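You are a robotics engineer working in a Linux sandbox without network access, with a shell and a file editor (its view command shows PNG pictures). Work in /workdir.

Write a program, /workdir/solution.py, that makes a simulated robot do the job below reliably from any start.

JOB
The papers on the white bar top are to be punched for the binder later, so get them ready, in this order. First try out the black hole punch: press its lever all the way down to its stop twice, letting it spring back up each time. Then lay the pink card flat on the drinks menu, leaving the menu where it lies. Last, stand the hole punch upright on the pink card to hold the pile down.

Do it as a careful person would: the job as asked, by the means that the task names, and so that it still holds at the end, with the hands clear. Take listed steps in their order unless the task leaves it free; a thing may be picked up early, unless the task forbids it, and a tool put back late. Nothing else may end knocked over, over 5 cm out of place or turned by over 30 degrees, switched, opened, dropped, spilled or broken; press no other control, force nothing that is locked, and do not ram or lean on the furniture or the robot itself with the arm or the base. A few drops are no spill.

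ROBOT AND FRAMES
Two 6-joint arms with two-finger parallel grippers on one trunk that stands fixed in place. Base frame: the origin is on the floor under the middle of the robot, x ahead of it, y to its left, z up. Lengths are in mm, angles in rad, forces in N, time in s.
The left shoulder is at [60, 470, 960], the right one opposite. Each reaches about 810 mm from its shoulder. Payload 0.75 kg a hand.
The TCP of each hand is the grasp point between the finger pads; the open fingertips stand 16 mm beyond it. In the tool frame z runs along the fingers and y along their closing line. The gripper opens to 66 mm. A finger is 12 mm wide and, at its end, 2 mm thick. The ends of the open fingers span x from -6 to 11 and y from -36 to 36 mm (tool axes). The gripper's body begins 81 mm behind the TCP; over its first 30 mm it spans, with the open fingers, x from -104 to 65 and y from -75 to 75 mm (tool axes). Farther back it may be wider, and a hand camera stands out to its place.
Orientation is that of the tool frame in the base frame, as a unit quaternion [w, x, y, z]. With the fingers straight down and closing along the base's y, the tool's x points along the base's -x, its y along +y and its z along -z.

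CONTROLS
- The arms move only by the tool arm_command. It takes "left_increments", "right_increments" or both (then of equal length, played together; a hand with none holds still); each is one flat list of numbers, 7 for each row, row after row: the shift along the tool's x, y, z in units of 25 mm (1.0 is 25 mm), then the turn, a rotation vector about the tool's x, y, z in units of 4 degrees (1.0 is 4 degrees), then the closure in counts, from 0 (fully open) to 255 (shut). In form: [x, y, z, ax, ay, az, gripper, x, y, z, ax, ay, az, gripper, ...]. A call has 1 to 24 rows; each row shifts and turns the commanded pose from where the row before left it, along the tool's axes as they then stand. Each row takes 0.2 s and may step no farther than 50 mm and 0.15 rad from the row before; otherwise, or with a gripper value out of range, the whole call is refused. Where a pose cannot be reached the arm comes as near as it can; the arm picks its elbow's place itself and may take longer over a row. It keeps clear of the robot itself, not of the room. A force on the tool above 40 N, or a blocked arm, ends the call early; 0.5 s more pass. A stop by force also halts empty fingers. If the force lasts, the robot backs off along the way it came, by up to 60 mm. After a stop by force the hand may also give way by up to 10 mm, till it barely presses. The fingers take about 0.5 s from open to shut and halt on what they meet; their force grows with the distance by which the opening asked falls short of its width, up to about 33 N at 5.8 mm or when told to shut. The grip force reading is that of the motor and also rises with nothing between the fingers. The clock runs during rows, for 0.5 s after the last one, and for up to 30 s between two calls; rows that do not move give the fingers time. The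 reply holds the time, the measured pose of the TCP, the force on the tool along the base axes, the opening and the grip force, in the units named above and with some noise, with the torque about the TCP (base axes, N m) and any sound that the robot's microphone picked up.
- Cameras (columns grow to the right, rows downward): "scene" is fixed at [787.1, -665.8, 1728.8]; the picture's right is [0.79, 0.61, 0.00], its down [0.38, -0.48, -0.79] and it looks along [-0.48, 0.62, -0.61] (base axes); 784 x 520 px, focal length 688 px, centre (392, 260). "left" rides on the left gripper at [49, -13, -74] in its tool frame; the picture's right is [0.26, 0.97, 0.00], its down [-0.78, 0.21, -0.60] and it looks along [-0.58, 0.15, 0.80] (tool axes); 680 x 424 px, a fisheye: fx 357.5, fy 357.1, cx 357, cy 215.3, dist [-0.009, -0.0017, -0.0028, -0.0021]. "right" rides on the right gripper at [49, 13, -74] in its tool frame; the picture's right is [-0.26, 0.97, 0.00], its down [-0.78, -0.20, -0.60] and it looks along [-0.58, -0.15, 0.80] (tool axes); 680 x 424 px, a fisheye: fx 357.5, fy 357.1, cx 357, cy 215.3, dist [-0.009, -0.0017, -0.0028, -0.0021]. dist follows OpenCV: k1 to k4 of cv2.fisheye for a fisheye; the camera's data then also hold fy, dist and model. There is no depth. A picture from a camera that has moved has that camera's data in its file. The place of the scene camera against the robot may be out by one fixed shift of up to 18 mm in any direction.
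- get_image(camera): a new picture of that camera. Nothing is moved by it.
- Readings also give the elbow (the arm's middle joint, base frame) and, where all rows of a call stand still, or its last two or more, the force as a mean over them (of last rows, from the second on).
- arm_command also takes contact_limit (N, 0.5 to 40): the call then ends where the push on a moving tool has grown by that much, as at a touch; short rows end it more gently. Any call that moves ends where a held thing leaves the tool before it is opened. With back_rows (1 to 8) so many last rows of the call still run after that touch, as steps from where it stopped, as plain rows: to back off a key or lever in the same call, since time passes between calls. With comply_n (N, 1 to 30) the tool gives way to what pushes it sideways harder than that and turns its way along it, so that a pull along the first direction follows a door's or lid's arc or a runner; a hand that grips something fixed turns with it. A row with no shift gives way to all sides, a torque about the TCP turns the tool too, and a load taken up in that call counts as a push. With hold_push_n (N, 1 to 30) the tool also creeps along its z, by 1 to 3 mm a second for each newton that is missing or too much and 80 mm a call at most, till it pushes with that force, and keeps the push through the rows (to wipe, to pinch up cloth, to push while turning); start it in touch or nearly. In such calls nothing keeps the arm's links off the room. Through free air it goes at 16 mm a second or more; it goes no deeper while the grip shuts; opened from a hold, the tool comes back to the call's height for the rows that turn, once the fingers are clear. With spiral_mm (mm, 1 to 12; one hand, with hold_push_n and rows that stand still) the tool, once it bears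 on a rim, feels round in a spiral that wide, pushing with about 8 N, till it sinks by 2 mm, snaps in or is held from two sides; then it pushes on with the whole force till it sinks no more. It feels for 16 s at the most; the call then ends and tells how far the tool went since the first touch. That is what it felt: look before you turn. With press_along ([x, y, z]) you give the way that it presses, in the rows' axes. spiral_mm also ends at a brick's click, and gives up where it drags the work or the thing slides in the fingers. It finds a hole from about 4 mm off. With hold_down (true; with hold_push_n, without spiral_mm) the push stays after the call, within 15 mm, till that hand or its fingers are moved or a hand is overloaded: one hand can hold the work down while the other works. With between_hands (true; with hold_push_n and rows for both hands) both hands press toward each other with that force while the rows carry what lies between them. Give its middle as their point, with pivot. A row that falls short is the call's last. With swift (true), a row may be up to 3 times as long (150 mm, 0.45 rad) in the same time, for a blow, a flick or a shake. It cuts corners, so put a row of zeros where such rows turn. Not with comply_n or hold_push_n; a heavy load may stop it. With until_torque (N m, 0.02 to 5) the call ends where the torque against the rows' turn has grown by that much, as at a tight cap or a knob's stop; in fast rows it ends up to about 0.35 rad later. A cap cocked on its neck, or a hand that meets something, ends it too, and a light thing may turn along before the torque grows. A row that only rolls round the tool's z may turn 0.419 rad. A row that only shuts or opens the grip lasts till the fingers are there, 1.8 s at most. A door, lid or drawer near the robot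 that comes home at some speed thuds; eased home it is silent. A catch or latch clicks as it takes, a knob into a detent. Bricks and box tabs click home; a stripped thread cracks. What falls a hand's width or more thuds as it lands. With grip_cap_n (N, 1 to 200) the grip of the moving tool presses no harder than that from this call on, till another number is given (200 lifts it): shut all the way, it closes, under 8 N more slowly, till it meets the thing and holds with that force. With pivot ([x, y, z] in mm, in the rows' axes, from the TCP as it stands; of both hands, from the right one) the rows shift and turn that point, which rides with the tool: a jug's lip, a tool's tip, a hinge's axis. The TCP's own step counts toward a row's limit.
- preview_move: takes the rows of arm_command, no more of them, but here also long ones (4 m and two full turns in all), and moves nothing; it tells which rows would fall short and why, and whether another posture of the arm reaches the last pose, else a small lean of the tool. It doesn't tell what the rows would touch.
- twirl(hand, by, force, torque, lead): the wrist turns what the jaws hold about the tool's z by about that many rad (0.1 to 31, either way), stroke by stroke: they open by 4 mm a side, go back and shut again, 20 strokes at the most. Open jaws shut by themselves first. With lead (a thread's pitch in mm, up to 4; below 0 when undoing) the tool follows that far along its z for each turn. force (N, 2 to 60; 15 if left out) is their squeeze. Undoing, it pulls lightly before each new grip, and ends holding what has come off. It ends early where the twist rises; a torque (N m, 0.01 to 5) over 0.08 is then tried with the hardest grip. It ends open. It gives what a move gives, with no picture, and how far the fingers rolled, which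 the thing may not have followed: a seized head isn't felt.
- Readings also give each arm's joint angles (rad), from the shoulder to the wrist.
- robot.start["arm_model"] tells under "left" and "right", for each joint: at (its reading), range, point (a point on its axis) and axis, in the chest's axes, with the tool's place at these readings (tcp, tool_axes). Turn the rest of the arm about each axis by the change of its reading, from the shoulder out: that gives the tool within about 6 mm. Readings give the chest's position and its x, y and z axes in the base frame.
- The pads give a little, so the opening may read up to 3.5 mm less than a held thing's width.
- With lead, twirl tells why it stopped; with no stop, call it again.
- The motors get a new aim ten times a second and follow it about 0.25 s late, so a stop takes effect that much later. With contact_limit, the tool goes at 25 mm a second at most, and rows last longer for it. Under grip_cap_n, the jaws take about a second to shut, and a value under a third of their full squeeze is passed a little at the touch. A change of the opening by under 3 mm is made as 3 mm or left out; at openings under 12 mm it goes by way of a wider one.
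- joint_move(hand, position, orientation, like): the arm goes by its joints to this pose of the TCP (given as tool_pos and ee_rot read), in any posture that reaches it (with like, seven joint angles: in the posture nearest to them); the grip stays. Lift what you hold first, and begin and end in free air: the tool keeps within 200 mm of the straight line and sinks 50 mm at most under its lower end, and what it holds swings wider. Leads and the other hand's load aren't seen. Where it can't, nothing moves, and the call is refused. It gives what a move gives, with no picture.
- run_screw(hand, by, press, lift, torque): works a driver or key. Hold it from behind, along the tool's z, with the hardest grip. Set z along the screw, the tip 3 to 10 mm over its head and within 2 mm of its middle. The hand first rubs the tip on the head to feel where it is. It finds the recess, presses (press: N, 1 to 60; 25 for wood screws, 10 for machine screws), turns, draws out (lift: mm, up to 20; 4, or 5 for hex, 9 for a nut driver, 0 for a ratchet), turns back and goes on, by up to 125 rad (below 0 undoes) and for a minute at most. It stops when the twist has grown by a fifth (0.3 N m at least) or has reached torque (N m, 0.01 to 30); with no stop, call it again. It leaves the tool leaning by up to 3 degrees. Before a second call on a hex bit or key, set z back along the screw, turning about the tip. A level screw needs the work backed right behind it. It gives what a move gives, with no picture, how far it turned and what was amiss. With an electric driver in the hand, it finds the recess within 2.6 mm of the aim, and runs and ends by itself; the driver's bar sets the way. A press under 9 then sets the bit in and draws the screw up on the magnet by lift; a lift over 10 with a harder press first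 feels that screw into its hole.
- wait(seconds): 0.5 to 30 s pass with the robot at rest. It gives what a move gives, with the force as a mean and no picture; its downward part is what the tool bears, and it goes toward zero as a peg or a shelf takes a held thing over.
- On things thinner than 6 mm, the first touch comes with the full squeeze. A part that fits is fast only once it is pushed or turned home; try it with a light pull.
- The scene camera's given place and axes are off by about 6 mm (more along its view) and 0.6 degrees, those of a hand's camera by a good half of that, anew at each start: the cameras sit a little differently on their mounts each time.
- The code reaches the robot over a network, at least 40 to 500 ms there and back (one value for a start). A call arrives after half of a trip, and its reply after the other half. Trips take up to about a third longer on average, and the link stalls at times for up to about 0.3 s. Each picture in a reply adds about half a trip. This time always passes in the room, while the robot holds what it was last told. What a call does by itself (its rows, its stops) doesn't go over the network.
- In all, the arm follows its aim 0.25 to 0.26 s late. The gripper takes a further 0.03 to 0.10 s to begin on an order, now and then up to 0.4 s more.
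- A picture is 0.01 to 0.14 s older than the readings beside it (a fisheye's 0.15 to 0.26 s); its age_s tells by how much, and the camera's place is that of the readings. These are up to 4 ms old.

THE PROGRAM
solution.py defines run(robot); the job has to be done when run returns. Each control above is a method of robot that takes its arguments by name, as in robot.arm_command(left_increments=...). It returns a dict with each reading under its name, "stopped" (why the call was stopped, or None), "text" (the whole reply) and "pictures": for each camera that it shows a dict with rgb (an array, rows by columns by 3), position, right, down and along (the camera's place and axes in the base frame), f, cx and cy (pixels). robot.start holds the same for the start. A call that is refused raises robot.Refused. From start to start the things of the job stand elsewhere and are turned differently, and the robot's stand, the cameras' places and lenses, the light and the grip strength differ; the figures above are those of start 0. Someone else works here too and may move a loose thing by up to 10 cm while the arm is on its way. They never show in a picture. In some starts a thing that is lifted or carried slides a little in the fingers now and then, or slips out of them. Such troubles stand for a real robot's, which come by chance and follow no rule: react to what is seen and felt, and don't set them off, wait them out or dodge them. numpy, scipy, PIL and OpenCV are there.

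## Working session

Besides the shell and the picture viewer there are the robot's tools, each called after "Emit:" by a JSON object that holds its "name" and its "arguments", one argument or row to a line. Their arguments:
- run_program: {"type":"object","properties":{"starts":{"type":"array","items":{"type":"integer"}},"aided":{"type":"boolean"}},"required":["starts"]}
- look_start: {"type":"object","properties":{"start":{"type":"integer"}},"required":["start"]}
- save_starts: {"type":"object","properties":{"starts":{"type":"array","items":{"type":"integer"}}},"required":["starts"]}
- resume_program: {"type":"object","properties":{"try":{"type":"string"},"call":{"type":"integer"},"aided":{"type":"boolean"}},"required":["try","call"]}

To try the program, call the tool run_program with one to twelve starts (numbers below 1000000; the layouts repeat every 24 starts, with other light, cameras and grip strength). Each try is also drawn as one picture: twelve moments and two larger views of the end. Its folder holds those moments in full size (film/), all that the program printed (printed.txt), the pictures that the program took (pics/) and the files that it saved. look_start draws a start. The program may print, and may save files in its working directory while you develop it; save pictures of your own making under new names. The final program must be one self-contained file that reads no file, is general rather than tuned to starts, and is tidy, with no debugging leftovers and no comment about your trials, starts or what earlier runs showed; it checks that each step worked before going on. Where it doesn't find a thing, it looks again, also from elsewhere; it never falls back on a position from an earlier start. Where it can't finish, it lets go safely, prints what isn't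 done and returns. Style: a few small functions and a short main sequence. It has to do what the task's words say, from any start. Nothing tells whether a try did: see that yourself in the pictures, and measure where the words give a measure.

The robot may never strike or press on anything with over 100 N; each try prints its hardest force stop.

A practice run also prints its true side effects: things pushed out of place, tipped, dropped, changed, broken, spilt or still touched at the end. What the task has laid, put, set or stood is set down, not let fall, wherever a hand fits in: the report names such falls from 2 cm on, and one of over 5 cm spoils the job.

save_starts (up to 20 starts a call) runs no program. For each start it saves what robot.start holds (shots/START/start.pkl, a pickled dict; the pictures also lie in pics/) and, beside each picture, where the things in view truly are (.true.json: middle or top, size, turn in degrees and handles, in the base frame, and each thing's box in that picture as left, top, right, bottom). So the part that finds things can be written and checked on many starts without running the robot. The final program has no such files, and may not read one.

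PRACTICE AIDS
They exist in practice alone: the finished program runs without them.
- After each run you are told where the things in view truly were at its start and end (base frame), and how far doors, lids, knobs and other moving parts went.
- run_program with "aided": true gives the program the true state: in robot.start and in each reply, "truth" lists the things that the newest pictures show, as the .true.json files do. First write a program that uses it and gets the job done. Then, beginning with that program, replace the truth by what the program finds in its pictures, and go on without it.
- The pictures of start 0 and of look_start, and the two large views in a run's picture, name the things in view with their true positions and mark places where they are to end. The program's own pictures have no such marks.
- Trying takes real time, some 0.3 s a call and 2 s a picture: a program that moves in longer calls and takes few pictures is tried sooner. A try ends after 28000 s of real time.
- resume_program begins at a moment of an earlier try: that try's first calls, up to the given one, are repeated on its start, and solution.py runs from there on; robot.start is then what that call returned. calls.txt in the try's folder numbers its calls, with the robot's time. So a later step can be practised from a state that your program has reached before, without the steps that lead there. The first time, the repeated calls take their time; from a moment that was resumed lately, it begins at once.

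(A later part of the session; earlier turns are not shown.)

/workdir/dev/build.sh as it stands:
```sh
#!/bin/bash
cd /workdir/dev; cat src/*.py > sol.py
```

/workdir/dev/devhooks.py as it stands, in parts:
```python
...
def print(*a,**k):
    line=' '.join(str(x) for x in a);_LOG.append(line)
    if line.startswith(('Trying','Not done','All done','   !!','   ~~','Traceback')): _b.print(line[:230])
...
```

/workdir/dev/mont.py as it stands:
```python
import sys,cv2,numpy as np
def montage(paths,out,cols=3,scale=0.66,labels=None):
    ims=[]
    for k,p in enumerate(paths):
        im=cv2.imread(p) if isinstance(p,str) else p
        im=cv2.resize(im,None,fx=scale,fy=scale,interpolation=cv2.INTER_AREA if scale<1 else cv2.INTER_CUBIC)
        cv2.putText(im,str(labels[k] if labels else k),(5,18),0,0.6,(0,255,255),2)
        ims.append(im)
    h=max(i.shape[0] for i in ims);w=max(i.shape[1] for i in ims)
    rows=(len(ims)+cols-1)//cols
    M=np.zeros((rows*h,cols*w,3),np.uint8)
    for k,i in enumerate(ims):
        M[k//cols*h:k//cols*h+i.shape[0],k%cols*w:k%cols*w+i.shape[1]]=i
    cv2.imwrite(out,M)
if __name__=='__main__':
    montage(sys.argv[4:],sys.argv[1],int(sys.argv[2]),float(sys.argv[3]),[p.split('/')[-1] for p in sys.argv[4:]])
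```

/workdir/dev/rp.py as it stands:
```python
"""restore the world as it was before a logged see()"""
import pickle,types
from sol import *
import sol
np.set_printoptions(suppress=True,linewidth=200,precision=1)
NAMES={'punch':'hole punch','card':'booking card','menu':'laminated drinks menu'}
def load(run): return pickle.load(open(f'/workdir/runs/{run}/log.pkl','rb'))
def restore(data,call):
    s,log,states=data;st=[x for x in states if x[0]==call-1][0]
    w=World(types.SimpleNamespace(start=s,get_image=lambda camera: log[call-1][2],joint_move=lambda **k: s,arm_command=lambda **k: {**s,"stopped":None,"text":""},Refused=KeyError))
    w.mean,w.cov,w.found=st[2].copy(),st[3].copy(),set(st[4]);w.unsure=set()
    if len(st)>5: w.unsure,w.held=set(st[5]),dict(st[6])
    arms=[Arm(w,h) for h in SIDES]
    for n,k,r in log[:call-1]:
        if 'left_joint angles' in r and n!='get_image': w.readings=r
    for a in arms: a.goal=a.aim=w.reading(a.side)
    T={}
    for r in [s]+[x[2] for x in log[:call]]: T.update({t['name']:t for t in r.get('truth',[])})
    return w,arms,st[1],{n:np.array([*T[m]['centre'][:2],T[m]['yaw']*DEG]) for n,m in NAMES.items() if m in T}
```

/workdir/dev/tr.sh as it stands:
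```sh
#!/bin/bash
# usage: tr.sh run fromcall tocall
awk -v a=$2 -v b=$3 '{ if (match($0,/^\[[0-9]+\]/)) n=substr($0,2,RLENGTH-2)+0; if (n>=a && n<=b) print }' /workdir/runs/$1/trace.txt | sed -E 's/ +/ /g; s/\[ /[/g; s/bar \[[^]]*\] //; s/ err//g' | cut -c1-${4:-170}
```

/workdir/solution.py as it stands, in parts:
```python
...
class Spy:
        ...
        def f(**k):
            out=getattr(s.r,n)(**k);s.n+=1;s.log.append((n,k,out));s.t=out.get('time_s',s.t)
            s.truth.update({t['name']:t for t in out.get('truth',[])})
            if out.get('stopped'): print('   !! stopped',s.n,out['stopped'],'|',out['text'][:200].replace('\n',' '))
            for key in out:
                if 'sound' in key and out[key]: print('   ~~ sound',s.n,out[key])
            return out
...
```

Emit:
{"name": "run_program", "arguments": {
  "starts": [63,72,73,74,75,76,77,78,79,80,81,82],
  "aided": true
}}

```text
start 63: the program ran to its end; ended at 400 s after 201 calls; force stops 0; side effects: none; picture: runs/029_start63/film.png
truly, at the start (base frame, mm): hole punch lever middle [602.0, 228.0, 1093.0], turned to -0.0 degrees (shut 0.0, open 16.0); booking card middle [546.0, -205.0, 1036.0], turned 74.0 degrees; laminated drinks menu middle [436.0, 19.0, 1036.0], turned -112.0 degrees; hole punch middle [592.0, 232.0, 1054.0], turned 69.0 degrees; tall glass middle [690.0, -398.0, 1110.0], turned 180.0 degrees
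truly, at the end (base frame, mm): hole punch lever middle [434.0, 29.0, 1096.0], turned to -0.0 degrees (shut 0.0, open 16.0); booking card middle [427.0, 16.0, 1037.0], turned 83.0 degrees; laminated drinks menu middle [436.0, 18.0, 1035.0], turned -112.0 degrees; hole punch middle [428.0, 21.0, 1057.0], turned 144.0 degrees; tall glass middle [690.0, -398.0, 1110.0], turned 180.0 degrees
truly, parts that move: hole punch lever turns from 0 (shut) to 16 (open) degrees: -0 at the start, -0 to 16 on the way, -0 at the end
All done.

start 72: the program ran to its end; ended at 282 s after 162 calls; force stops 0; side effects: none; picture: runs/029_start72/film.png
truly, at the start (base frame, mm): hole punch lever middle [518.0, 134.0, 1093.0], turned to -0.0 degrees (shut 0.0, open 16.0); booking card middle [457.0, -283.0, 1036.0], turned -68.0 degrees; laminated drinks menu middle [512.0, -102.0, 1036.0], turned 89.0 degrees; hole punch middle [527.0, 128.0, 1054.0], turned -122.0 degrees; tall glass middle [735.0, -510.0, 1110.0], turned 180.0 degrees
truly, at the end (base frame, mm): hole punch lever middle [523.0, -93.0, 1096.0], turned to -0.0 degrees (shut 0.0, open 16.0); booking card middle [528.0, -96.0, 1037.0], turned -37.0 degrees; laminated drinks menu middle [512.0, -102.0, 1035.0], turned 89.0 degrees; hole punch middle [530.0, -100.0, 1057.0], turned -139.0 degrees
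truly, parts that move: hole punch lever turns from 0 (shut) to 16 (open) degrees: -0 at the start, -0 to 16 on the way, -0 at the end
All done.

start 73: the program ran to its end; ended at 304 s after 143 calls; force stops 0; side effects: none; picture: runs/029_start73/film.png
truly, at the start (base frame, mm): hole punch lever middle [623.0, 261.0, 1093.0], turned to -0.0 degrees (shut 0.0, open 16.0); booking card middle [451.0, -191.0, 1036.0], turned 22.0 degrees; laminated drinks menu middle [545.0, 31.0, 1036.0], turned -79.0 degrees; hole punch middle [633.0, 265.0, 1054.0], turned -68.0 degrees
truly, at the end (base frame, mm): hole punch lever middle [521.0, 29.0, 1096.0], turned to -0.0 degrees (shut 0.0, open 16.0); booking card middle [532.0, 31.0, 1037.0], turned 53.0 degrees; laminated drinks menu middle [545.0, 31.0, 1035.0], turned -80.0 degrees; hole punch middle [531.0, 28.0, 1057.0], turned -98.0 degrees
truly, parts that move: hole punch lever turns from 0 (shut) to 16 (open) degrees: -0 at the start, -0 to 16 on the way, -0 at the end
All done.

start 74: the program ran to its end; ended at 351 s after 179 calls; force stops 0; side effects: none; picture: runs/029_start74/film.png
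truly, at the start (base frame, mm): hole punch lever middle [523.0, 294.0, 1093.0], turned to -0.0 degrees (shut 0.0, open 16.0); booking card middle [464.0, -237.0, 1036.0], turned 60.0 degrees; laminated drinks menu middle [512.0, 3.0, 1036.0], turned -175.0 degrees; hole punch middle [516.0, 301.0, 1054.0], turned 45.0 degrees; tall glass middle [690.0, -349.0, 1110.0], turned 180.0 degrees
truly, at the end (base frame, mm): hole punch lever middle [510.0, 2.0, 1096.0], turned to -0.0 degrees (shut 0.0, open 16.0); booking card middle [521.0, 5.0, 1037.0], turned 69.0 degrees; laminated drinks menu middle [513.0, 3.0, 1035.0], turned -175.0 degrees; hole punch middle [520.0, 6.0, 1057.0], turned -71.0 degrees
truly, parts that move: hole punch lever turns from 0 (shut) to 16 (open) degrees: -0 at the start, -0 to 16 on the way, -0 at the end
All done.

start 75: the program ran to its end; ended at 280 s after 142 calls; force stops 0; side effects: none; picture: runs/029_start75/film.png
truly, at the start (base frame, mm): hole punch lever middle [491.0, 318.0, 1093.0], turned to -0.0 degrees (shut 0.0, open 16.0); booking card middle [471.0, -188.0, 1036.0], turned 20.0 degrees; laminated drinks menu middle [445.0, 48.0, 1036.0], turned 66.0 degrees; hole punch middle [501.0, 314.0, 1054.0], turned -112.0 degrees; tall glass middle [690.0, -322.0, 1110.0], turned 180.0 degrees
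truly, at the end (base frame, mm): hole punch lever middle [450.0, 56.0, 1096.0], turned to -0.0 degrees (shut 0.0, open 16.0); booking card middle [454.0, 47.0, 1037.0], turned 63.0 degrees; laminated drinks menu middle [445.0, 48.0, 1035.0], turned 66.0 degrees; hole punch middle [456.0, 47.0, 1057.0], turned -146.0 degrees
truly, parts that move: hole punch lever turns from 0 (shut) to 16 (open) degrees: -0 at the start, -0 to 16 on the way, -0 at the end
All done.

start 76: the program ran to its end; ended at 257 s after 139 calls; force stops 0; side effects: none; picture: runs/029_start76/film.png
truly, at the start (base frame, mm): hole punch lever middle [584.0, 314.0, 1093.0], turned to -0.0 degrees (shut 0.0, open 16.0); booking card middle [396.0, -202.0, 1036.0], turned -148.0 degrees; laminated drinks menu middle [519.0, -41.0, 1036.0], turned -102.0 degrees; hole punch middle [588.0, 304.0, 1054.0], turned -156.0 degrees; tall glass middle [690.0, -354.0, 1110.0], turned 180.0 degrees
truly, at the end (base frame, mm): hole punch lever middle [515.0, -44.0, 1096.0], turned to -0.0 degrees (shut 0.0, open 16.0); booking card middle [512.0, -40.0, 1037.0], turned -133.0 degrees; laminated drinks menu middle [519.0, -41.0, 1035.0], turned -102.0 degrees; hole punch middle [518.0, -54.0, 1057.0], turned -165.0 degrees; tall glass middle [690.0, -354.0, 1110.0], turned 180.0 degrees
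truly, parts that move: hole punch lever turns from 0 (shut) to 16 (open) degrees: -0 at the start, -0 to 16 on the way, -0 at the end
All done.

start 77: the program ran to its end; ended at 284 s after 163 calls; force stops 0; side effects: none; picture: runs/029_start77/film.png
truly, at the start (base frame, mm): hole punch lever middle [467.0, 288.0, 1093.0], turned to -0.0 degrees (shut 0.0, open 16.0); booking card middle [419.0, -277.0, 1036.0], turned 109.0 degrees; laminated drinks menu middle [432.0, 21.0, 1036.0], turned -80.0 degrees; hole punch middle [460.0, 296.0, 1054.0], turned 40.0 degrees; tall glass middle [690.0, -411.0, 1110.0], turned 180.0 degrees
truly, at the end (base frame, mm): hole punch lever middle [417.0, 7.0, 1096.0], turned to -0.0 degrees (shut 0.0, open 16.0); booking card middle [430.0, 21.0, 1037.0], turned 158.0 degrees; laminated drinks menu middle [432.0, 21.0, 1035.0], turned -80.0 degrees; hole punch middle [423.0, 16.0, 1057.0], turned -33.0 degrees; tall glass middle [690.0, -411.0, 1110.0], turned 180.0 degrees
truly, parts that move: hole punch lever turns from 0 (shut) to 16 (open) degrees: -0 at the start, -0 to 16 on the way, -0 at the end
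All done.

start 78: the program ran to its end; ended at 307 s after 165 calls; force stops 0; side effects: none; picture: runs/029_start78/film.png
truly, at the start (base frame, mm): hole punch lever middle [495.0, 165.0, 1093.0], turned to -0.0 degrees (shut 0.0, open 16.0); booking card middle [410.0, -200.0, 1036.0], turned -144.0 degrees; laminated drinks menu middle [488.0, 4.0, 1036.0], turned 93.0 degrees; hole punch middle [505.0, 167.0, 1054.0], turned -79.0 degrees; tall glass middle [690.0, -421.0, 1110.0], turned 180.0 degrees
truly, at the end (base frame, mm): hole punch lever middle [496.0, 4.0, 1096.0], turned to -0.0 degrees (shut 0.0, open 16.0); booking card middle [505.0, 0.0, 1037.0], turned -133.0 degrees; laminated drinks menu middle [488.0, 4.0, 1035.0], turned 93.0 degrees; hole punch middle [506.0, 1.0, 1057.0], turned -103.0 degrees; tall glass middle [690.0, -421.0, 1110.0], turned 180.0 degrees
truly, parts that move: hole punch lever turns from 0 (shut) to 16 (open) degrees: -0 at the start, -0 to 16 on the way, -0 at the end
All done.

start 79: the program ran to its end; ended at 316 s after 157 calls; force stops 0; side effects: none; picture: runs/029_start79/film.png
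truly, at the start (base frame, mm): hole punch lever middle [514.0, 20.0, 1093.0], turned to -0.0 degrees (shut 0.0, open 16.0); booking card middle [463.0, -351.0, 1036.0], turned -135.0 degrees; laminated drinks menu middle [450.0, -176.0, 1036.0], turned -95.0 degrees; hole punch middle [511.0, 30.0, 1054.0], turned 14.0 degrees; tall glass middle [690.0, -586.0, 1110.0], turned 180.0 degrees
truly, at the end (base frame, mm): hole punch lever middle [449.0, -196.0, 1096.0], turned to -0.0 degrees (shut 0.0, open 16.0); booking card middle [441.0, -185.0, 1037.0], turned -151.0 degrees; laminated drinks menu middle [450.0, -176.0, 1035.0], turned -95.0 degrees; hole punch middle [446.0, -186.0, 1057.0], turned 19.0 degrees; tall glass middle [690.0, -586.0, 1110.0], turned 180.0 degrees
truly, parts that move: hole punch lever turns from 0 (shut) to 16 (open) degrees: -0 at the start, -0 to 16 on the way, -0 at the end
All done.

start 80: the program ran to its end; ended at 293 s after 136 calls; force stops 0; side effects: none; picture: runs/029_start80/film.png
truly, at the start (base frame, mm): hole punch lever middle [371.0, 287.0, 1093.0], turned to -0.0 degrees (shut 0.0, open 16.0); booking card middle [414.0, -213.0, 1036.0], turned 107.0 degrees; laminated drinks menu middle [423.0, 58.0, 1036.0], turned -6.0 degrees; hole punch middle [381.0, 288.0, 1054.0], turned -85.0 degrees; tall glass middle [690.0, -387.0, 1110.0], turned 180.0 degrees
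truly, at the end (base frame, mm): hole punch lever middle [417.0, 53.0, 1096.0], turned to -0.0 degrees (shut 0.0, open 16.0); booking card middle [425.0, 49.0, 1037.0], turned 171.0 degrees; laminated drinks menu middle [423.0, 58.0, 1035.0], turned -6.0 degrees; hole punch middle [427.0, 51.0, 1057.0], turned -99.0 degrees; tall glass middle [690.0, -387.0, 1110.0], turned 180.0 degrees
truly, parts that move: hole punch lever turns from 0 (shut) to 16 (open) degrees: -0 at the start, -0 to 16 on the way, -0 at the end
All done.

start 81: the program ran to its end; ended at 404 s after 215 calls; force stops 0; side effects: none; picture: runs/029_start81/film.png
truly, at the start (base frame, mm): hole punch lever middle [596.0, 161.0, 1093.0], turned to -0.0 degrees (shut 0.0, open 16.0); booking card middle [448.0, -314.0, 1036.0], turned -30.0 degrees; laminated drinks menu middle [506.0, -100.0, 1036.0], turned 168.0 degrees; hole punch middle [586.0, 164.0, 1054.0], turned 74.0 degrees; tall glass middle [690.0, -417.0, 1110.0], turned 180.0 degrees
truly, at the end (base frame, mm): hole punch lever middle [499.0, -89.0, 1096.0], turned to -0.0 degrees (shut 0.0, open 16.0); booking card middle [513.0, -90.0, 1037.0], turned -12.0 degrees; laminated drinks menu middle [506.0, -100.0, 1035.0], turned 168.0 degrees; hole punch middle [510.0, -90.0, 1057.0], turned -93.0 degrees; tall glass middle [690.0, -417.0, 1110.0], turned 180.0 degrees
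truly, parts that move: hole punch lever turns from 0 (shut) to 16 (open) degrees: -0 at the start, -0 to 16 on the way, -0 at the end
All done.

start 82: the program ran to its end; ended at 326 s after 183 calls; force stops 0; side effects: none; picture: runs/029_start82/film.png
truly, at the start (base frame, mm): hole punch lever middle [533.0, 199.0, 1093.0], turned to -0.0 degrees (shut 0.0, open 16.0); booking card middle [513.0, -340.0, 1036.0], turned 117.0 degrees; laminated drinks menu middle [557.0, -125.0, 1036.0], turned 91.0 degrees; hole punch middle [533.0, 209.0, 1054.0], turned -2.0 degrees
truly, at the end (base frame, mm): hole punch lever middle [567.0, -126.0, 1096.0], turned to -0.0 degrees (shut 0.0, open 16.0); booking card middle [571.0, -114.0, 1037.0], turned 143.0 degrees; laminated drinks menu middle [557.0, -125.0, 1035.0], turned 91.0 degrees; hole punch middle [570.0, -116.0, 1057.0], turned -17.0 degrees
truly, parts that move: hole punch lever turns from 0 (shut) to 16 (open) degrees: -0 at the start, -0 to 16 on the way, -0 at the end
All done.
```

```bash
cd /workdir/dev; export OMP_NUM_THREADS=1; cat /tmp/ev.log; ls -la /tmp/ev_*; pgrep -af evalsee2
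cat > evalcmp.py <<'E'
import pickle,sys,numpy as np
np.set_printoptions(suppress=True,linewidth=200,precision=1)
L=lambda m:{(x[0],x[1]):x for i in (0,1) for x in pickle.load(open(f'/tmp/ev_{m}_{i}.pkl','rb'))}
A,B=L(sys.argv[1]),L(sys.argv[2])
for kind in ('scene','hand'):
    K=[k for k in A if k in B and (A[k][2]=='scene')==(kind=='scene') and 'start63' not in k[0]];print(kind,len(K))
    for n in ('punch','card','menu','edge'):
        print('  ',n,'old',sum(n in A[k][4] for k in K),'new',sum(n in B[k][4] for k in K),'lost',[f'{k[0][9:]}:{k[1]}' for k in K if n in A[k][4]-B[k][4]][:14])
    for n in ('punch','card'):
        for tag,D in (('old',A),('new',B)):
            e=np.array([D[k][5][n]-D[k][5]['menu']*[1,1,0] for k in K if n in D[k][4]]);r=np.hypot(e[:,0],e[:,1])
            print('  ',n,tag,'pos',np.percentile(r,(50,90,99,100)),'yaw',np.percentile(abs(e[:,2]),(50,90,99,100)))
o=[]
for k in A:
    for n in ('punch','card','menu'):
        a,b=A[k][5][n],B[k][5][n]
        if 'start63' not in k[0] and (np.hypot(*(a-b)[:2])>3 or abs(a[2]-b[2])>2): o.append(f'{k[0]}:{k[1]} {A[k][2]} {n} {n in A[k][4]} {a} -> {n in B[k][4]} {b}')
print(len(o));print('\n'.join(o[:40]))
E
python3 evalcmp.py sol_v028 sol_c
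```

```text
48 1370
48 1279
48 1370
48 1279
-rw-r--r-- 1 agent agent 562229 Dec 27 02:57 /tmp/ev_sol_c_0.pkl
-rw-r--r-- 1 agent agent 525792 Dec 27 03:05 /tmp/ev_sol_c_1.pkl
-rw-r--r-- 1 agent agent 562219 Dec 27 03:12 /tmp/ev_sol_v028_0.pkl
-rw-r--r-- 1 agent agent 525782 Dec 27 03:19 /tmp/ev_sol_v028_1.pkl
scene 1000
   punch old 915 new 915 lost []
   card old 849 new 849 lost []
   menu old 942 new 942 lost []
   edge old 749 new 749 lost []
   punch old pos [ 2.5  4.4  6.7 17.2] yaw [0.5 1.3 1.9 2.3]
   punch new pos [ 2.5  4.4  6.7 17.2] yaw [0.5 1.3 1.9 2.3]
   card old pos [ 1.3  3.4  5.6 11.9] yaw [0.3 1.1 1.6 1.7]
   card new pos [ 1.3  3.4  5.6 12. ] yaw [0.3 1.1 1.6 1.7]
hand 1467
   punch old 423 new 423 lost []
   card old 568 new 569 lost []
   menu old 631 new 637 lost []
   edge old 227 new 227 lost []
   punch old pos [ 2.6  5.  18.4 46.4] yaw [0.5 1.5 2.6 3.6]
   punch new pos [ 2.5  5.  18.4 46.3] yaw [0.5 1.5 2.7 4.5]
   card old pos [1.4 3.5 5.5 7.1] yaw [0.4 1.  1.6 1.7]
   card new pos [1.3 3.5 5.5 7.1] yaw [0.4 1.  1.6 1.7]
10
028_start71:5 left punch False [-11.   10.   -0.1] -> False [-5.   4.2  0. ]
028_start71:5 left card False [-10.   13.4   0.2] -> False [-3.3  7.1  0.3]
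028_start71:5 left menu False [-10.5  11.1   0.2] -> True [-4.1  5.   0.3]
028_start67:34 left punch True [-13.2   3.5   0.1] -> True [-18.4   6.   -4.5]
017_start42:7 left punch True [ -6.6 -10.9  -0.8] -> True [-7.9 -6.1 -0.4]
028_start66:7 left menu True [ 4.2 36.8  0.5] -> True [-4.   0.8  0.4]
019_start31:166 right menu True [-1.1  5.7 -2.3] -> True [-3.1  0.3 -0.6]
019_start25:11 left punch False [10.7  9.1  1.7] -> False [5.1 9.1 0.5]
019_start25:11 left card False [-1.1 -1.2  1.2] -> False [-2.   2.7  0.9]
019_start25:11 left menu False [-4.3 -1.9  0.3] -> True [-3.9  1.7 -0.3]
```

```bash
cd /workdir/dev; export OMP_NUM_THREADS=1; ./tr.sh 028_start67 24 40 190; N="punch menu card" F=shade python3 ovl.py 028_start67 34 | cut -c1-200
```

```text
[24] t=58 see r m punch [-8.9 -1.1 0.8] card [-4.7 1.9 0.9] menu [-7.1 1.9 0.1] lev 1037.8
[26] t=67 travel r tip [267.9 -472.2 135.8] miss [1.9 0.7 0.8] dq [0.2 0.5 -0.5 0. 0.2 -0.2] F [9.8, 1.0, 10.9] w 66.0 0.1
== press_lever t=67 call 26
[27] t=70 travel l tip [443.3 275.6 138.1] miss [0.5 0.8 1.4] dq [-0.1 0.2 -0.5 -0. 0.4 0. ] F [-13.4, 7.4, -11.5] w 0.0 26.2
[28] t=70 see l cmp punch [-8.3 0. 0.9] card [-4.4 3.2 0.9] menu [-7. 3.5 0.1] lev 1037.9
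[29] t=70 see s cemp punch [-8.2 0.1 0.9] card [-4.2 3.2 0.9] menu [-6.9 3.4 0.1] lev 1038.0
[30] t=73 line l tip [456.7 269.9 77.7] miss [0.1 0.7 -0.1] dq [-0. 0.2 -0.3 -0.1 0.5 0. ] F [2.1, -1.3, 7.1] w 0.0 25.9
[31] t=73 see l mp punch [-11.7 1.2 1.3] card [-5.8 3.4 1.1] menu [-9.2 4.1 0.2] lev 1038.9
[32] t=73 see s cemp punch [-11.2 2.2 0.7] card [-5.7 3.4 1.1] menu [-9.1 4.1 0.2] lev 1038.9
[33] t=76 line l tip [442.7 275.5 136.9] miss [-0.1 0.7 1.2] dq [-0. -0.3 0.3 -0.1 -0.4 -0.3] F [-13.2, 7.1, -14.6] w 0.0 25.8
[34] t=76 see l cmp punch [-13.2 3.5 0.1] card [-6.3 3.4 1.2] menu [-9.8 4.2 0.3] lev 1038.9
[35] t=76 see s cemp punch [-12.9 3.1 0.4] card [-6.3 3.5 1.2] menu [-9.9 4.3 0.3] lev 1038.9
[36] t=79 travel l tip [479.1 213.9 135.2] miss [-0.2 -0.1 1.5] dq [-0. 0.1 -0.5 0.1 0.4 -0.2] F [-7.2, 5.9, -3.5] w 0.0 25.4
[37] t=79 see l cmp punch [-12.5 2.7 0.6] card [-6.3 3.9 1.2] menu [-9.9 4.7 0.2] lev 1038.9
[38] t=79 see s cemp punch [-12.4 2.6 0.6] card [-6.2 3.9 1.2] menu [-9.8 4.7 0.2] lev 1038.9
[39] t=82 line l tip [496.3 203.4 77.2] miss [-0.6 0.2 -0.8] dq [-0. 0. -0. 0.1 0.3 -0.2] F [1.9, -0.2, 6.7] w 0.0 25.8
[40] t=82 see l mp punch [-12.9 2.8 0.8] card [-6.4 4.1 1.2] menu [-10.2 5. 0.3] lev 1038.8
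34 left
     punch share 0.63 cover 0.42 moved [ 0.2  0.9 98.7] surprise 3218
     punch share 0.70 cover 0.32 moved [-6.   2.6 -5.7] surprise 16
     punch share 0.25 cover 0.41 moved [  2.8  13.8 143.2] surprise 4587
     punch share 0.26 cover 0.36 moved [   4.2   15.8 -121.5] surprise 3879
     punch share 0.70 cover 0.32 moved [-9.6  4.  -9.9] surprise 45
     card share 0.82 cover 0.29 moved [ 0.2 -5.8 -0.2] surprise 1
     card share 0.82 cover 0.29 moved [ 0.2 -5.8 -0.2] surprise 1
     menu share 0.98 cover 0.80 moved [ 0.8 -3.2 -0.8] surprise 3
     menu share 0.98 cover 0.80 moved [ 0.8 -3.2 -0.8] surprise 3
  -> ['card', 'menu', 'punch'] [-1.  -0.9  0.8  2.8  2.3 -1.3] [-3.5  3.1 -1.  -0.1 -0.1 -0.2]
```

View /tmp/m.png

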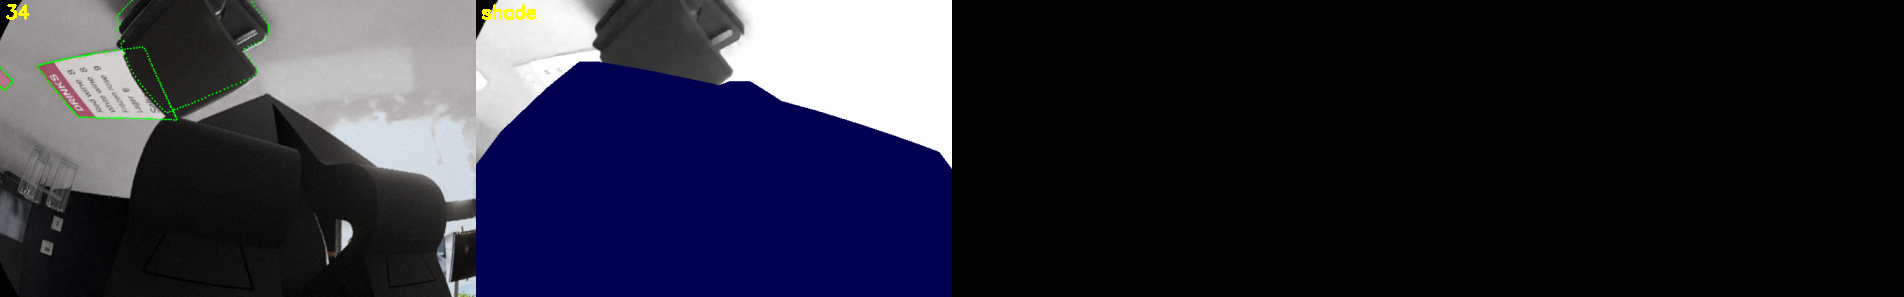

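```bash
cd /workdir/dev; ./build.sh; python3 lint.py; cp sol.py ../solution.py; cp sol.py final_v2.py; awk 'length>120' sol.py | wc -l; grep -nE "truth|pickle|open\(|start[0-9]" ../solution.py; wc -l ../solution.py
```

```text
unused globals []
unused attrs set()
0
1387 ../solution.py
```

Emit:
{"name": "run_program", "arguments": {
  "starts": [131,132,133,134,135,136,137,138,139,140,141,142]
}}

```text
start 131: the program ran to its end; ended at 274 s after 133 calls; force stops 0; side effects: none; picture: runs/030_start131/film.png
truly, at the start (base frame, mm): hole punch lever middle [390.0, 207.0, 1093.0], turned to -0.0 degrees (shut 0.0, open 16.0); booking card middle [460.0, -336.0, 1036.0], turned 155.0 degrees; laminated drinks menu middle [499.0, -8.0, 1036.0], turned -87.0 degrees; hole punch middle [389.0, 217.0, 1054.0], turned 6.0 degrees; tall glass middle [690.0, -422.0, 1110.0], turned 180.0 degrees
truly, at the end (base frame, mm): hole punch lever middle [489.0, -18.0, 1096.0], turned to -0.0 degrees (shut 0.0, open 16.0); booking card middle [498.0, -17.0, 1037.0], turned -174.0 degrees; laminated drinks menu middle [499.0, -8.0, 1035.0], turned -87.0 degrees; hole punch middle [498.0, -13.0, 1057.0], turned -60.0 degrees; tall glass middle [690.0, -422.0, 1110.0], turned 180.0 degrees
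truly, parts that move: hole punch lever turns from 0 (shut) to 16 (open) degrees: -0 at the start, -0 to 16 on the way, -0 at the end
All done.

start 132: the program ran to its end; ended at 335 s after 172 calls; force stops 0; side effects: none; picture: runs/030_start132/film.png
truly, at the start (base frame, mm): hole punch lever middle [498.0, 285.0, 1093.0], turned to -0.0 degrees (shut 0.0, open 16.0); booking card middle [396.0, -234.0, 1036.0], turned -157.0 degrees; laminated drinks menu middle [472.0, -43.0, 1036.0], turned -82.0 degrees; hole punch middle [508.0, 284.0, 1054.0], turned -95.0 degrees
truly, at the end (base frame, mm): hole punch lever middle [457.0, -46.0, 1096.0], turned to -0.0 degrees (shut 0.0, open 16.0); booking card middle [464.0, -52.0, 1037.0], turned -143.0 degrees; laminated drinks menu middle [472.0, -43.0, 1035.0], turned -82.0 degrees; hole punch middle [466.0, -52.0, 1057.0], turned -124.0 degrees
truly, parts that move: hole punch lever turns from 0 (shut) to 16 (open) degrees: -0 at the start, -0 to 16 on the way, -0 at the end
Trying to press the punch's lever twice: the lever was not felt at its stop.
All done.

start 133: the program ran to its end; ended at 306 s after 155 calls; force stops 0; side effects: none; picture: runs/030_start133/film.png
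truly, at the start (base frame, mm): hole punch lever middle [427.0, 267.0, 1093.0], turned to -0.0 degrees (shut 0.0, open 16.0); booking card middle [597.0, -218.0, 1036.0], turned -66.0 degrees; laminated drinks menu middle [452.0, -28.0, 1036.0], turned -173.0 degrees; hole punch middle [426.0, 277.0, 1054.0], turned 7.0 degrees; tall glass middle [690.0, -464.0, 1110.0], turned 180.0 degrees
truly, at the end (base frame, mm): hole punch lever middle [441.0, -14.0, 1096.0], turned to -0.0 degrees (shut 0.0, open 16.0); booking card middle [457.0, -9.0, 1037.0], turned -30.0 degrees; laminated drinks menu middle [454.0, -29.0, 1035.0], turned -173.0 degrees; hole punch middle [449.0, -8.0, 1057.0], turned -52.0 degrees; tall glass middle [690.0, -464.0, 1110.0], turned 180.0 degrees
truly, parts that move: hole punch lever turns from 0 (shut) to 16 (open) degrees: -0 at the start, -0 to 16 on the way, -0 at the end
All done.

start 134: the program ran to its end; ended at 308 s after 156 calls; force stops 0; side effects: none; picture: runs/030_start134/film.png
truly, at the start (base frame, mm): hole punch lever middle [542.0, 322.0, 1093.0], turned to -0.0 degrees (shut 0.0, open 16.0); booking card middle [523.0, -302.0, 1036.0], turned 151.0 degrees; laminated drinks menu middle [526.0, 9.0, 1036.0], turned -99.0 degrees; hole punch middle [539.0, 312.0, 1054.0], turned 165.0 degrees; tall glass middle [690.0, -417.0, 1110.0], turned 180.0 degrees
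truly, at the end (base frame, mm): hole punch lever middle [517.0, 15.0, 1096.0], turned to -0.0 degrees (shut 0.0, open 16.0); booking card middle [516.0, 6.0, 1037.0], turned 170.0 degrees; laminated drinks menu middle [526.0, 9.0, 1035.0], turned -99.0 degrees; hole punch middle [515.0, 5.0, 1057.0], turned 169.0 degrees; tall glass middle [690.0, -417.0, 1110.0], turned 180.0 degrees
truly, parts that move: hole punch lever turns from 0 (shut) to 16 (open) degrees: -0 at the start, -0 to 16 on the way, -0 at the end
All done.

start 135: the program ran to its end; ended at 409 s after 199 calls; force stops 0; side effects: none; picture: runs/030_start135/film.png
truly, at the start (base frame, mm): hole punch lever middle [602.0, 228.0, 1093.0], turned to -0.0 degrees (shut 0.0, open 16.0); booking card middle [546.0, -205.0, 1036.0], turned 74.0 degrees; laminated drinks menu middle [436.0, 19.0, 1036.0], turned -112.0 degrees; hole punch middle [592.0, 232.0, 1054.0], turned 69.0 degrees; tall glass middle [690.0, -398.0, 1110.0], turned 180.0 degrees
truly, at the end (base frame, mm): hole punch lever middle [430.0, 36.0, 1096.0], turned to -0.0 degrees (shut 0.0, open 16.0); booking card middle [428.0, 20.0, 1037.0], turned 143.0 degrees; laminated drinks menu middle [435.0, 18.0, 1035.0], turned -112.0 degrees; hole punch middle [424.0, 28.0, 1057.0], turned 144.0 degrees; tall glass middle [690.0, -398.0, 1110.0], turned 180.0 degrees
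truly, parts that move: hole punch lever turns from 0 (shut) to 16 (open) degrees: -0 at the start, -0 to 16 on the way, -0 at the end
All done.

start 136: the program ran to its end; ended at 227 s after 127 calls; force stops 0; side effects: none; picture: runs/030_start136/film.png
truly, at the start (base frame, mm): hole punch lever middle [417.0, 230.0, 1093.0], turned to -0.0 degrees (shut 0.0, open 16.0); booking card middle [381.0, -305.0, 1036.0], turned -107.0 degrees; laminated drinks menu middle [465.0, -65.0, 1036.0], turned -76.0 degrees; hole punch middle [412.0, 221.0, 1054.0], turned 149.0 degrees; tall glass middle [690.0, -475.0, 1110.0], turned 180.0 degrees
truly, at the end (base frame, mm): hole punch lever middle [464.0, -63.0, 1096.0], turned to -0.0 degrees (shut 0.0, open 16.0); booking card middle [463.0, -71.0, 1037.0], turned -73.0 degrees; laminated drinks menu middle [465.0, -65.0, 1035.0], turned -76.0 degrees; hole punch middle [462.0, -73.0, 1057.0], turned 167.0 degrees; tall glass middle [690.0, -475.0, 1110.0], turned 180.0 degrees
truly, parts that move: hole punch lever turns from 0 (shut) to 16 (open) degrees: -0 at the start, -0 to 16 on the way, -0 at the end
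All done.

start 137: the program ran to its end; ended at 492 s after 244 calls; force stops 0; side effects: none; picture: runs/030_start137/film.png
truly, at the start (base frame, mm): hole punch lever middle [462.0, 122.0, 1093.0], turned to -0.0 degrees (shut 0.0, open 16.0); booking card middle [619.0, -206.0, 1036.0], turned -5.0 degrees; laminated drinks menu middle [510.0, -31.0, 1036.0], turned -92.0 degrees; hole punch middle [455.0, 130.0, 1054.0], turned 42.0 degrees; tall glass middle [730.0, -460.0, 1110.0], turned 180.0 degrees
truly, at the end (base frame, mm): hole punch lever middle [488.0, -40.0, 1096.0], turned to -0.0 degrees (shut 0.0, open 16.0); booking card middle [505.0, -40.0, 1037.0], turned 20.0 degrees; laminated drinks menu middle [510.0, -31.0, 1035.0], turned -92.0 degrees; hole punch middle [497.0, -35.0, 1057.0], turned -62.0 degrees
truly, parts that move: hole punch lever turns from 0 (shut) to 16 (open) degrees: -0 at the start, -0 to 16 on the way, -0 at the end
All done.

start 138: the program ran to its end; ended at 288 s after 155 calls; force stops 0; side effects: none; picture: runs/030_start138/film.png
truly, at the start (base frame, mm): hole punch lever middle [429.0, 247.0, 1093.0], turned to -0.0 degrees (shut 0.0, open 16.0); booking card middle [516.0, -125.0, 1036.0], turned -140.0 degrees; laminated drinks menu middle [582.0, 83.0, 1036.0], turned -103.0 degrees; hole punch middle [436.0, 255.0, 1054.0], turned -44.0 degrees
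truly, at the end (base frame, mm): hole punch lever middle [541.0, 89.0, 1096.0], turned to -0.0 degrees (shut 0.0, open 16.0); booking card middle [549.0, 87.0, 1037.0], turned -102.0 degrees; laminated drinks menu middle [582.0, 83.0, 1035.0], turned -103.0 degrees; hole punch middle [551.0, 91.0, 1057.0], turned -82.0 degrees
truly, parts that move: hole punch lever turns from 0 (shut) to 16 (open) degrees: -0 at the start, -0 to 16 on the way, -0 at the end
All done.

start 139: the program ran to its end; ended at 282 s after 139 calls; force stops 0; side effects: none; picture: runs/030_start139/film.png
truly, at the start (base frame, mm): hole punch lever middle [446.0, 264.0, 1093.0], turned to -0.0 degrees (shut 0.0, open 16.0); booking card middle [390.0, -238.0, 1036.0], turned -178.0 degrees; laminated drinks menu middle [544.0, 4.0, 1036.0], turned 169.0 degrees; hole punch middle [436.0, 261.0, 1054.0], turned 105.0 degrees; tall glass middle [690.0, -438.0, 1110.0], turned 180.0 degrees
truly, at the end (base frame, mm): hole punch lever middle [559.0, 23.0, 1096.0], turned to -0.0 degrees (shut 0.0, open 16.0); booking card middle [552.0, 8.0, 1037.0], turned -131.0 degrees; laminated drinks menu middle [545.0, 0.0, 1035.0], turned 169.0 degrees; hole punch middle [554.0, 14.0, 1057.0], turned 150.0 degrees; tall glass middle [690.0, -438.0, 1110.0], turned 180.0 degrees
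truly, parts that move: hole punch lever turns from 0 (shut) to 16 (open) degrees: -0 at the start, -0 to 16 on the way, -0 at the end
All done.

start 140: the program ran to its end; ended at 357 s after 176 calls; force stops 0; side effects: none; picture: runs/030_start140/film.png
truly, at the start (base frame, mm): hole punch lever middle [494.0, 70.0, 1093.0], turned to -0.0 degrees (shut 0.0, open 16.0); booking card middle [409.0, -427.0, 1036.0], turned -29.0 degrees; laminated drinks menu middle [454.0, -253.0, 1036.0], turned -77.0 degrees; hole punch middle [484.0, 68.0, 1054.0], turned 100.0 degrees; tall glass middle [690.0, -592.0, 1110.0], turned 180.0 degrees
truly, at the end (base frame, mm): hole punch lever middle [444.0, -269.0, 1096.0], turned to -0.0 degrees (shut 0.0, open 16.0); booking card middle [445.0, -253.0, 1037.0], turned 1.0 degrees; laminated drinks menu middle [454.0, -253.0, 1035.0], turned -77.0 degrees; hole punch middle [444.0, -258.0, 1057.0], turned -1.0 degrees; tall glass middle [690.0, -592.0, 1110.0], turned 180.0 degrees
truly, parts that move: hole punch lever turns from 0 (shut) to 16 (open) degrees: -0 at the start, -0 to 16 on the way, -0 at the end
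All done.

start 141: the program ran to its end; ended at 365 s after 192 calls; force stops 0; side effects: none; picture: runs/030_start141/film.png
truly, at the start (base frame, mm): hole punch lever middle [497.0, 60.0, 1093.0], turned to -0.0 degrees (shut 0.0, open 16.0); booking card middle [510.0, -362.0, 1036.0], turned 69.0 degrees; laminated drinks menu middle [523.0, -192.0, 1036.0], turned 84.0 degrees; hole punch middle [488.0, 54.0, 1054.0], turned 124.0 degrees
truly, at the end (base frame, mm): hole punch lever middle [541.0, -203.0, 1096.0], turned to -0.0 degrees (shut 0.0, open 16.0); booking card middle [541.0, -189.0, 1037.0], turned 86.0 degrees; laminated drinks menu middle [523.0, -192.0, 1035.0], turned 84.0 degrees; hole punch middle [537.0, -193.0, 1057.0], turned 24.0 degrees
truly, parts that move: hole punch lever turns from 0 (shut) to 16 (open) degrees: -0 at the start, -0 to 16 on the way, -0 at the end
All done.

start 142: the program ran to its end; ended at 291 s after 140 calls; force stops 0; side effects: none; picture: runs/030_start142/film.png
truly, at the start (base frame, mm): hole punch lever middle [383.0, 158.0, 1093.0], turned to -0.0 degrees (shut 0.0, open 16.0); booking card middle [527.0, -256.0, 1036.0], turned -77.0 degrees; laminated drinks menu middle [509.0, -41.0, 1036.0], turned 88.0 degrees; hole punch middle [388.0, 167.0, 1054.0], turned -31.0 degrees; tall glass middle [648.0, -410.0, 1110.0], turned 180.0 degrees; tall glass middle [708.0, -490.0, 1110.0], turned 180.0 degrees; tall glass middle [728.0, -350.0, 1110.0], turned 180.0 degrees
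truly, at the end (base frame, mm): hole punch lever middle [512.0, -39.0, 1096.0], turned to -0.0 degrees (shut 0.0, open 16.0); booking card middle [521.0, -39.0, 1037.0], turned -4.0 degrees; laminated drinks menu middle [509.0, -41.0, 1035.0], turned 88.0 degrees; hole punch middle [522.0, -36.0, 1057.0], turned -74.0 degrees; tall glass middle [648.0, -410.0, 1110.0], turned 180.0 degrees; tall glass middle [708.0, -490.0, 1110.0], turned 180.0 degrees
truly, parts that move: hole punch lever turns from 0 (shut) to 16 (open) degrees: -0 at the start, -0 to 16 on the way, -0 at the end
All done.
```

```bash
cd /workdir/runs/030_start132; ls; ls film pics | head -70 | tr '\n' ' '; echo; sed -n 25,110p calls.txt | cut -c1-170; cat /workdir/dev/offl.py /workdir/dev/resume.py
```

```text
calls.txt
film
film.png
pics
printed.txt
solution.py
film: 00_0s.png 01_22s.png 02_52s.png 03_89s.png 04_109s.png 05_131s.png 06_150s.png 07_176s.png 08_202s.png 09_257s.png 10_298s.png 11_335s.png  pics: 000_left.json 000_left.png 000_right.json 000_right.png 000_scene.json 000_scene.png 008_scene.json 008_scene.png 012_left.json 012_left.png 015_left.json 015_left.png 018_left.json 018_left.png 022_left.json 022_left.png 028_right.json 028_right.png 030_right.json 030_right.png 033_right.json 033_right.png 037_right.json 037_right.png 044_left.json 044_left.png 045_scene.json 045_scene.png 048_left.json 048_left.png 054_left.json 054_left.png 055_scene.json 055_scene.png 057_left.json 057_left.png 058_scene.json 058_scene.png 074_left.json 074_left.png 075_scene.json 075_scene.png 077_scene.json 077_scene.png 080_left.json 080_left.png 081_scene.json 081_scene.png 083_left.json 083_left.png 084_scene.json 084_scene.png 095_left.json 095_left.png 096_scene.json 
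25 60.2 s get_image
26 66.5 s arm_command
27 67.7 s arm_command
28 67.9 s get_image
29 74.2 s arm_command
30 77.6 s arm_command
31 81.0 s arm_command
32 82.0 s arm_command
33 82.2 s get_image
34 83.2 s get_image
35 89.0 s arm_command
36 89.3 s get_image
37 95.2 s arm_command
38 96.2 s arm_command
39 97.2 s arm_command
40 98.1 s arm_command
41 98.4 s get_image
42 99.4 s get_image
43 102.1 s arm_command
44 102.3 s get_image
45 103.2 s get_image
46 105.3 s arm_command
47 106.2 s arm_command
48 107.2 s arm_command
49 108.2 s arm_command
50 109.2 s arm_command
51 110.1 s arm_command
52 111.1 s arm_command
53 112.1 s arm_command
54 113.1 s arm_command
55 114.0 s arm_command
56 115.0 s arm_command
57 116.0 s arm_command
58 119.8 s arm_command
59 120.1 s get_image
60 120.9 s get_image
61 125.1 s arm_command
62 125.4 s get_image
63 128.5 s arm_command
64 129.4 s arm_command
65 129.7 s get_image
66 130.6 s get_image
67 133.2 s arm_command
68 133.5 s get_image
69 134.1 s get_image
70 135.9 s arm_command
71 136.9 s arm_command
72 137.9 s arm_command
73 138.9 s arm_command
74 139.8 s arm_command
75 140.8 s arm_command
76 141.8 s arm_command
77 142.8 s arm_command
78 146.2 s arm_command
79 146.4 s get_image
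80 147.2 s get_image
81 148.8 s arm_command
82 149.1 s get_image
83 150.0 s get_image
84 152.6 s arm_command
85 153.5 s arm_command
86 153.8 s get_image
87 154.3 s get_image
88 156.2 s arm_command
89 157.2 s arm_command
90 158.1 s arm_command
91 159.1 s arm_command
92 160.1 s arm_command
93 161.1 s arm_command
94 162.0 s arm_command
95 163.0 s arm_command
96 166.4 s arm_command
97 166.7 s get_image
98 167.5 s get_image
99 170.3 s arm_command
100 173.7 s arm_command
101 174.7 s arm_command
102 175.0 s get_image
103 175.6 s get_image
104 178.4 s arm_command
105 178.7 s get_image
106 179.3 s get_image
107 181.2 s arm_command
108 184.0 s arm_command
109 189.7 s arm_command
110 190.9 s arm_command
"""pictures of a run without a log; joints come from the hand cameras' places"""
import glob,json,os
from rp import *
from PIL import Image
def pictures(run):
    calls=[l.split() for l in open(f'/workdir/runs/{run}/calls.txt')]
    gets=[int(c[0]) for c in calls if c[3]=='get_image']
    files=sorted(glob.glob(f'/workdir/runs/{run}/pics/*.png'))
    files=[f for f in files if not os.path.basename(f).startswith('000')]
    assert len(files)==len(gets),(len(files),len(gets))
    out={}
    for n,f in zip(gets,files):
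        d=json.load(open(f[:-4]+'.json'));d['rgb']=np.array(Image.open(f).convert('RGB'));out[n]=(f.split('_')[-1][:-4],d,f)
    return out
def show(w,arms,P,n,width=None):
    cam,d,f=P[n];reply={'pictures':{cam:d}}
    if cam!='scene':
        a=arms[SIDES.index(cam)];q=a.linkage.solve(Picture(reply,cam).given@inverse(a.mount))
        w.readings=dict(w.readings);w.readings[cam+'_joint angles']=np.insert(q,2,0);a.goal=q
        if width is not None: w.readings[cam+'_width']=width
    w.robot.get_image=lambda camera: reply
    return w.see(cam)
def resumed(robot,name,call,presses=2):
    s,log,states=pickle.load(open(f'/workdir/runs/{name}/log.pkl','rb'));robot.start=s;robot.n=0
    w=World(robot);home={h:w.reading(h) for h in SIDES};st=[x for x in states if x[0]>=call][0]
    w.mean,w.cov,w.found,w.unsure,w.presses=st[2].copy(),st[3].copy(),set(st[4]),set(),presses
    mounts={h:inverse(w.linkages[h].pose(home[h]))@Picture(s,h).given for h in SIDES}
    for n,k,r in log[:call]:
        if n!='get_image': w.readings=r
    arms=[Arm(w,h) for h in SIDES]
    for a in arms: a.home,a.mount=home[a.side],mounts[a.side];a.opening=round(w.readings[a.side+'_width'])
    return w,arms
def truth_now(w,tag):
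    T={t['name']:t for t in w.robot.get_image(camera='scene')['truth']}
    _b.print(tag,*[f"{n} {np.r_[T[m]['centre'],T[m]['yaw']].round()}" for n,m in NAMES.items() if m in T])
```

View /workdir/runs/030_start132/film.png

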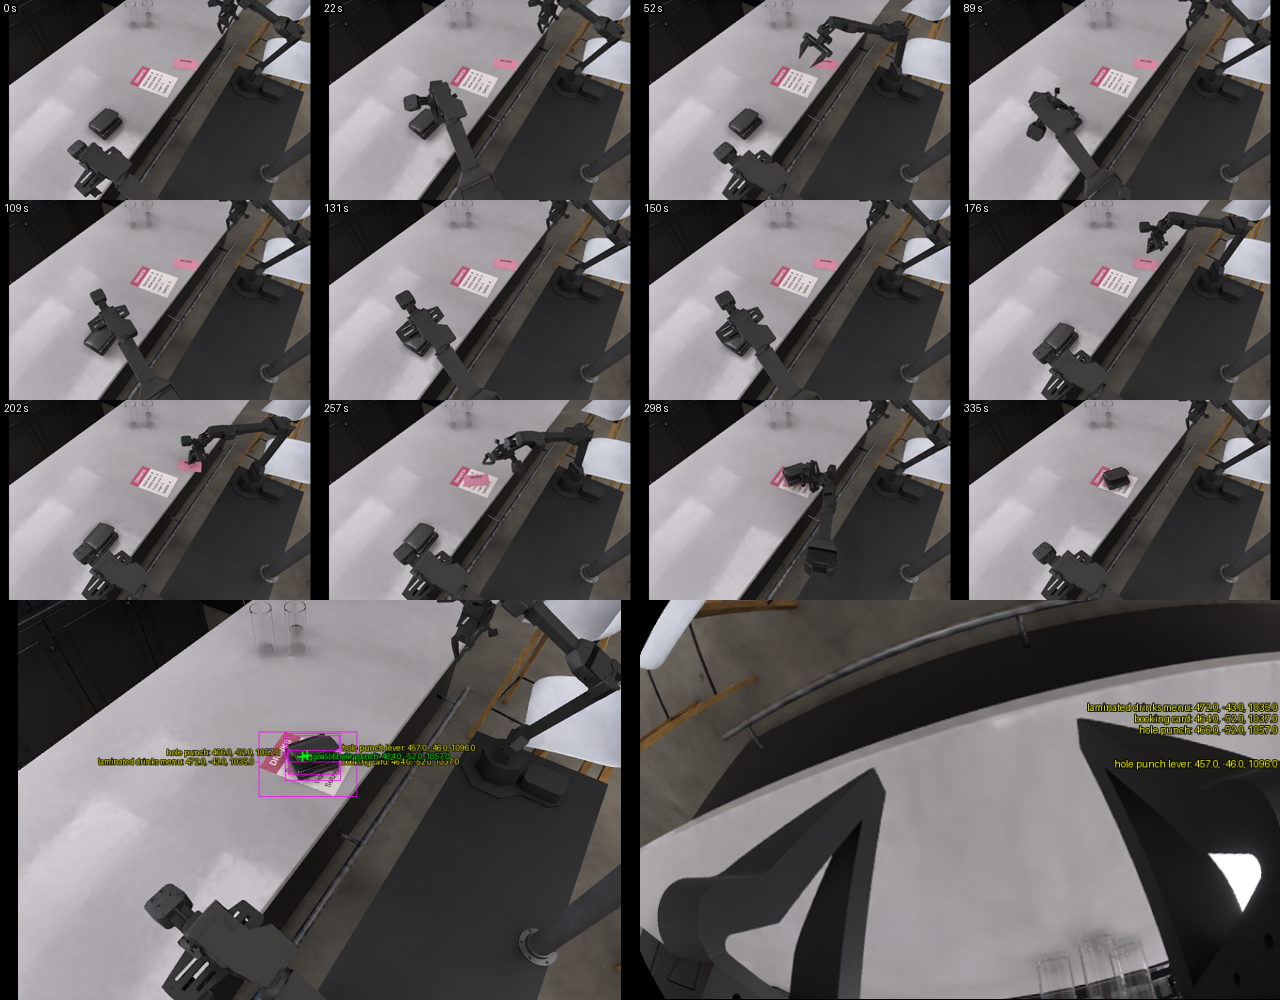

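```bash
cd /workdir; cat > dev/peek.py <<'E'
def run(robot):
    s = robot.start
    print({k: v for k, v in s.items() if k.startswith("left_") and k[5:] in ("tool_pos", "ft_force")})
    for t in robot.get_image(camera="scene")["truth"]:
        if "punch" in t["name"]:
            print({k: v for k, v in t.items() if k not in ("box", "size")})
    robot.get_image(camera="left")
E
cp dev/peek.py solution.py; cd dev; python3 - <<'E'
import cv2,glob
from mont import montage
fs=sorted(glob.glob('/workdir/runs/030_start132/pics/*.png'));fs=[f for f in fs if 38<int(f.split('/')[-1][:3])<82]
montage([cv2.resize(cv2.imread(f),(680,440)) for f in fs],'/tmp/m.png',4,0.7,[f.split('/')[-1][:-4] for f in fs])
E
```

```text
(no output)
```

Emit:
{"name": "resume_program", "arguments": {
  "try": "030_start132",
  "call": 57,
  "aided": true
}}

```text
start 132: the program ran to its end; ended at 117 s after 2 calls; force stops 0; side effects: hole punch lever is still touched; picture: runs/031_start132/film.png
truly, at the start (base frame, mm): hole punch lever middle [498.0, 285.0, 1093.0], turned to -0.0 degrees (shut 0.0, open 16.0); booking card middle [396.0, -234.0, 1036.0], turned -157.0 degrees; laminated drinks menu middle [472.0, -43.0, 1036.0], turned -82.0 degrees; hole punch middle [508.0, 284.0, 1054.0], turned -95.0 degrees
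truly, at the end (base frame, mm): hole punch lever middle [459.0, 346.0, 1081.0], turned to 16.0 degrees (shut 0.0, open 16.0); booking card middle [396.0, -234.0, 1036.0], turned -157.0 degrees; laminated drinks menu middle [472.0, -43.0, 1036.0], turned -82.0 degrees; hole punch middle [475.0, 347.0, 1054.0], turned -88.0 degrees
truly, parts that move: hole punch lever turns from 0 (shut) to 16 (open) degrees: -0 at the start, -0 to 16 on the way, 16 at the end
{'left_tool_pos': [462.4, 280.9, 1097.3], 'left_ft_force': [4.5, -4.0, 31.4]}
{'name': 'hole punch lever', 'centre': [459.0, 346.0, 1081.0], 'handles': [[430.0, 345.0, 1087.0]], 'moves': 'turns', 'axis': [0.03, -1.0, 0.0], 'pivot': [503.0, 347.0, 1069.0], 'now': 16.0, 'shut_open': [0.0, 16.0]}
{'name': 'hole punch', 'centre': [475.0, 346.0, 1054.0], 'yaw': -88.0, 'tilt': 0, 'foot_top_z': [1035.0, 1073.0]}
```

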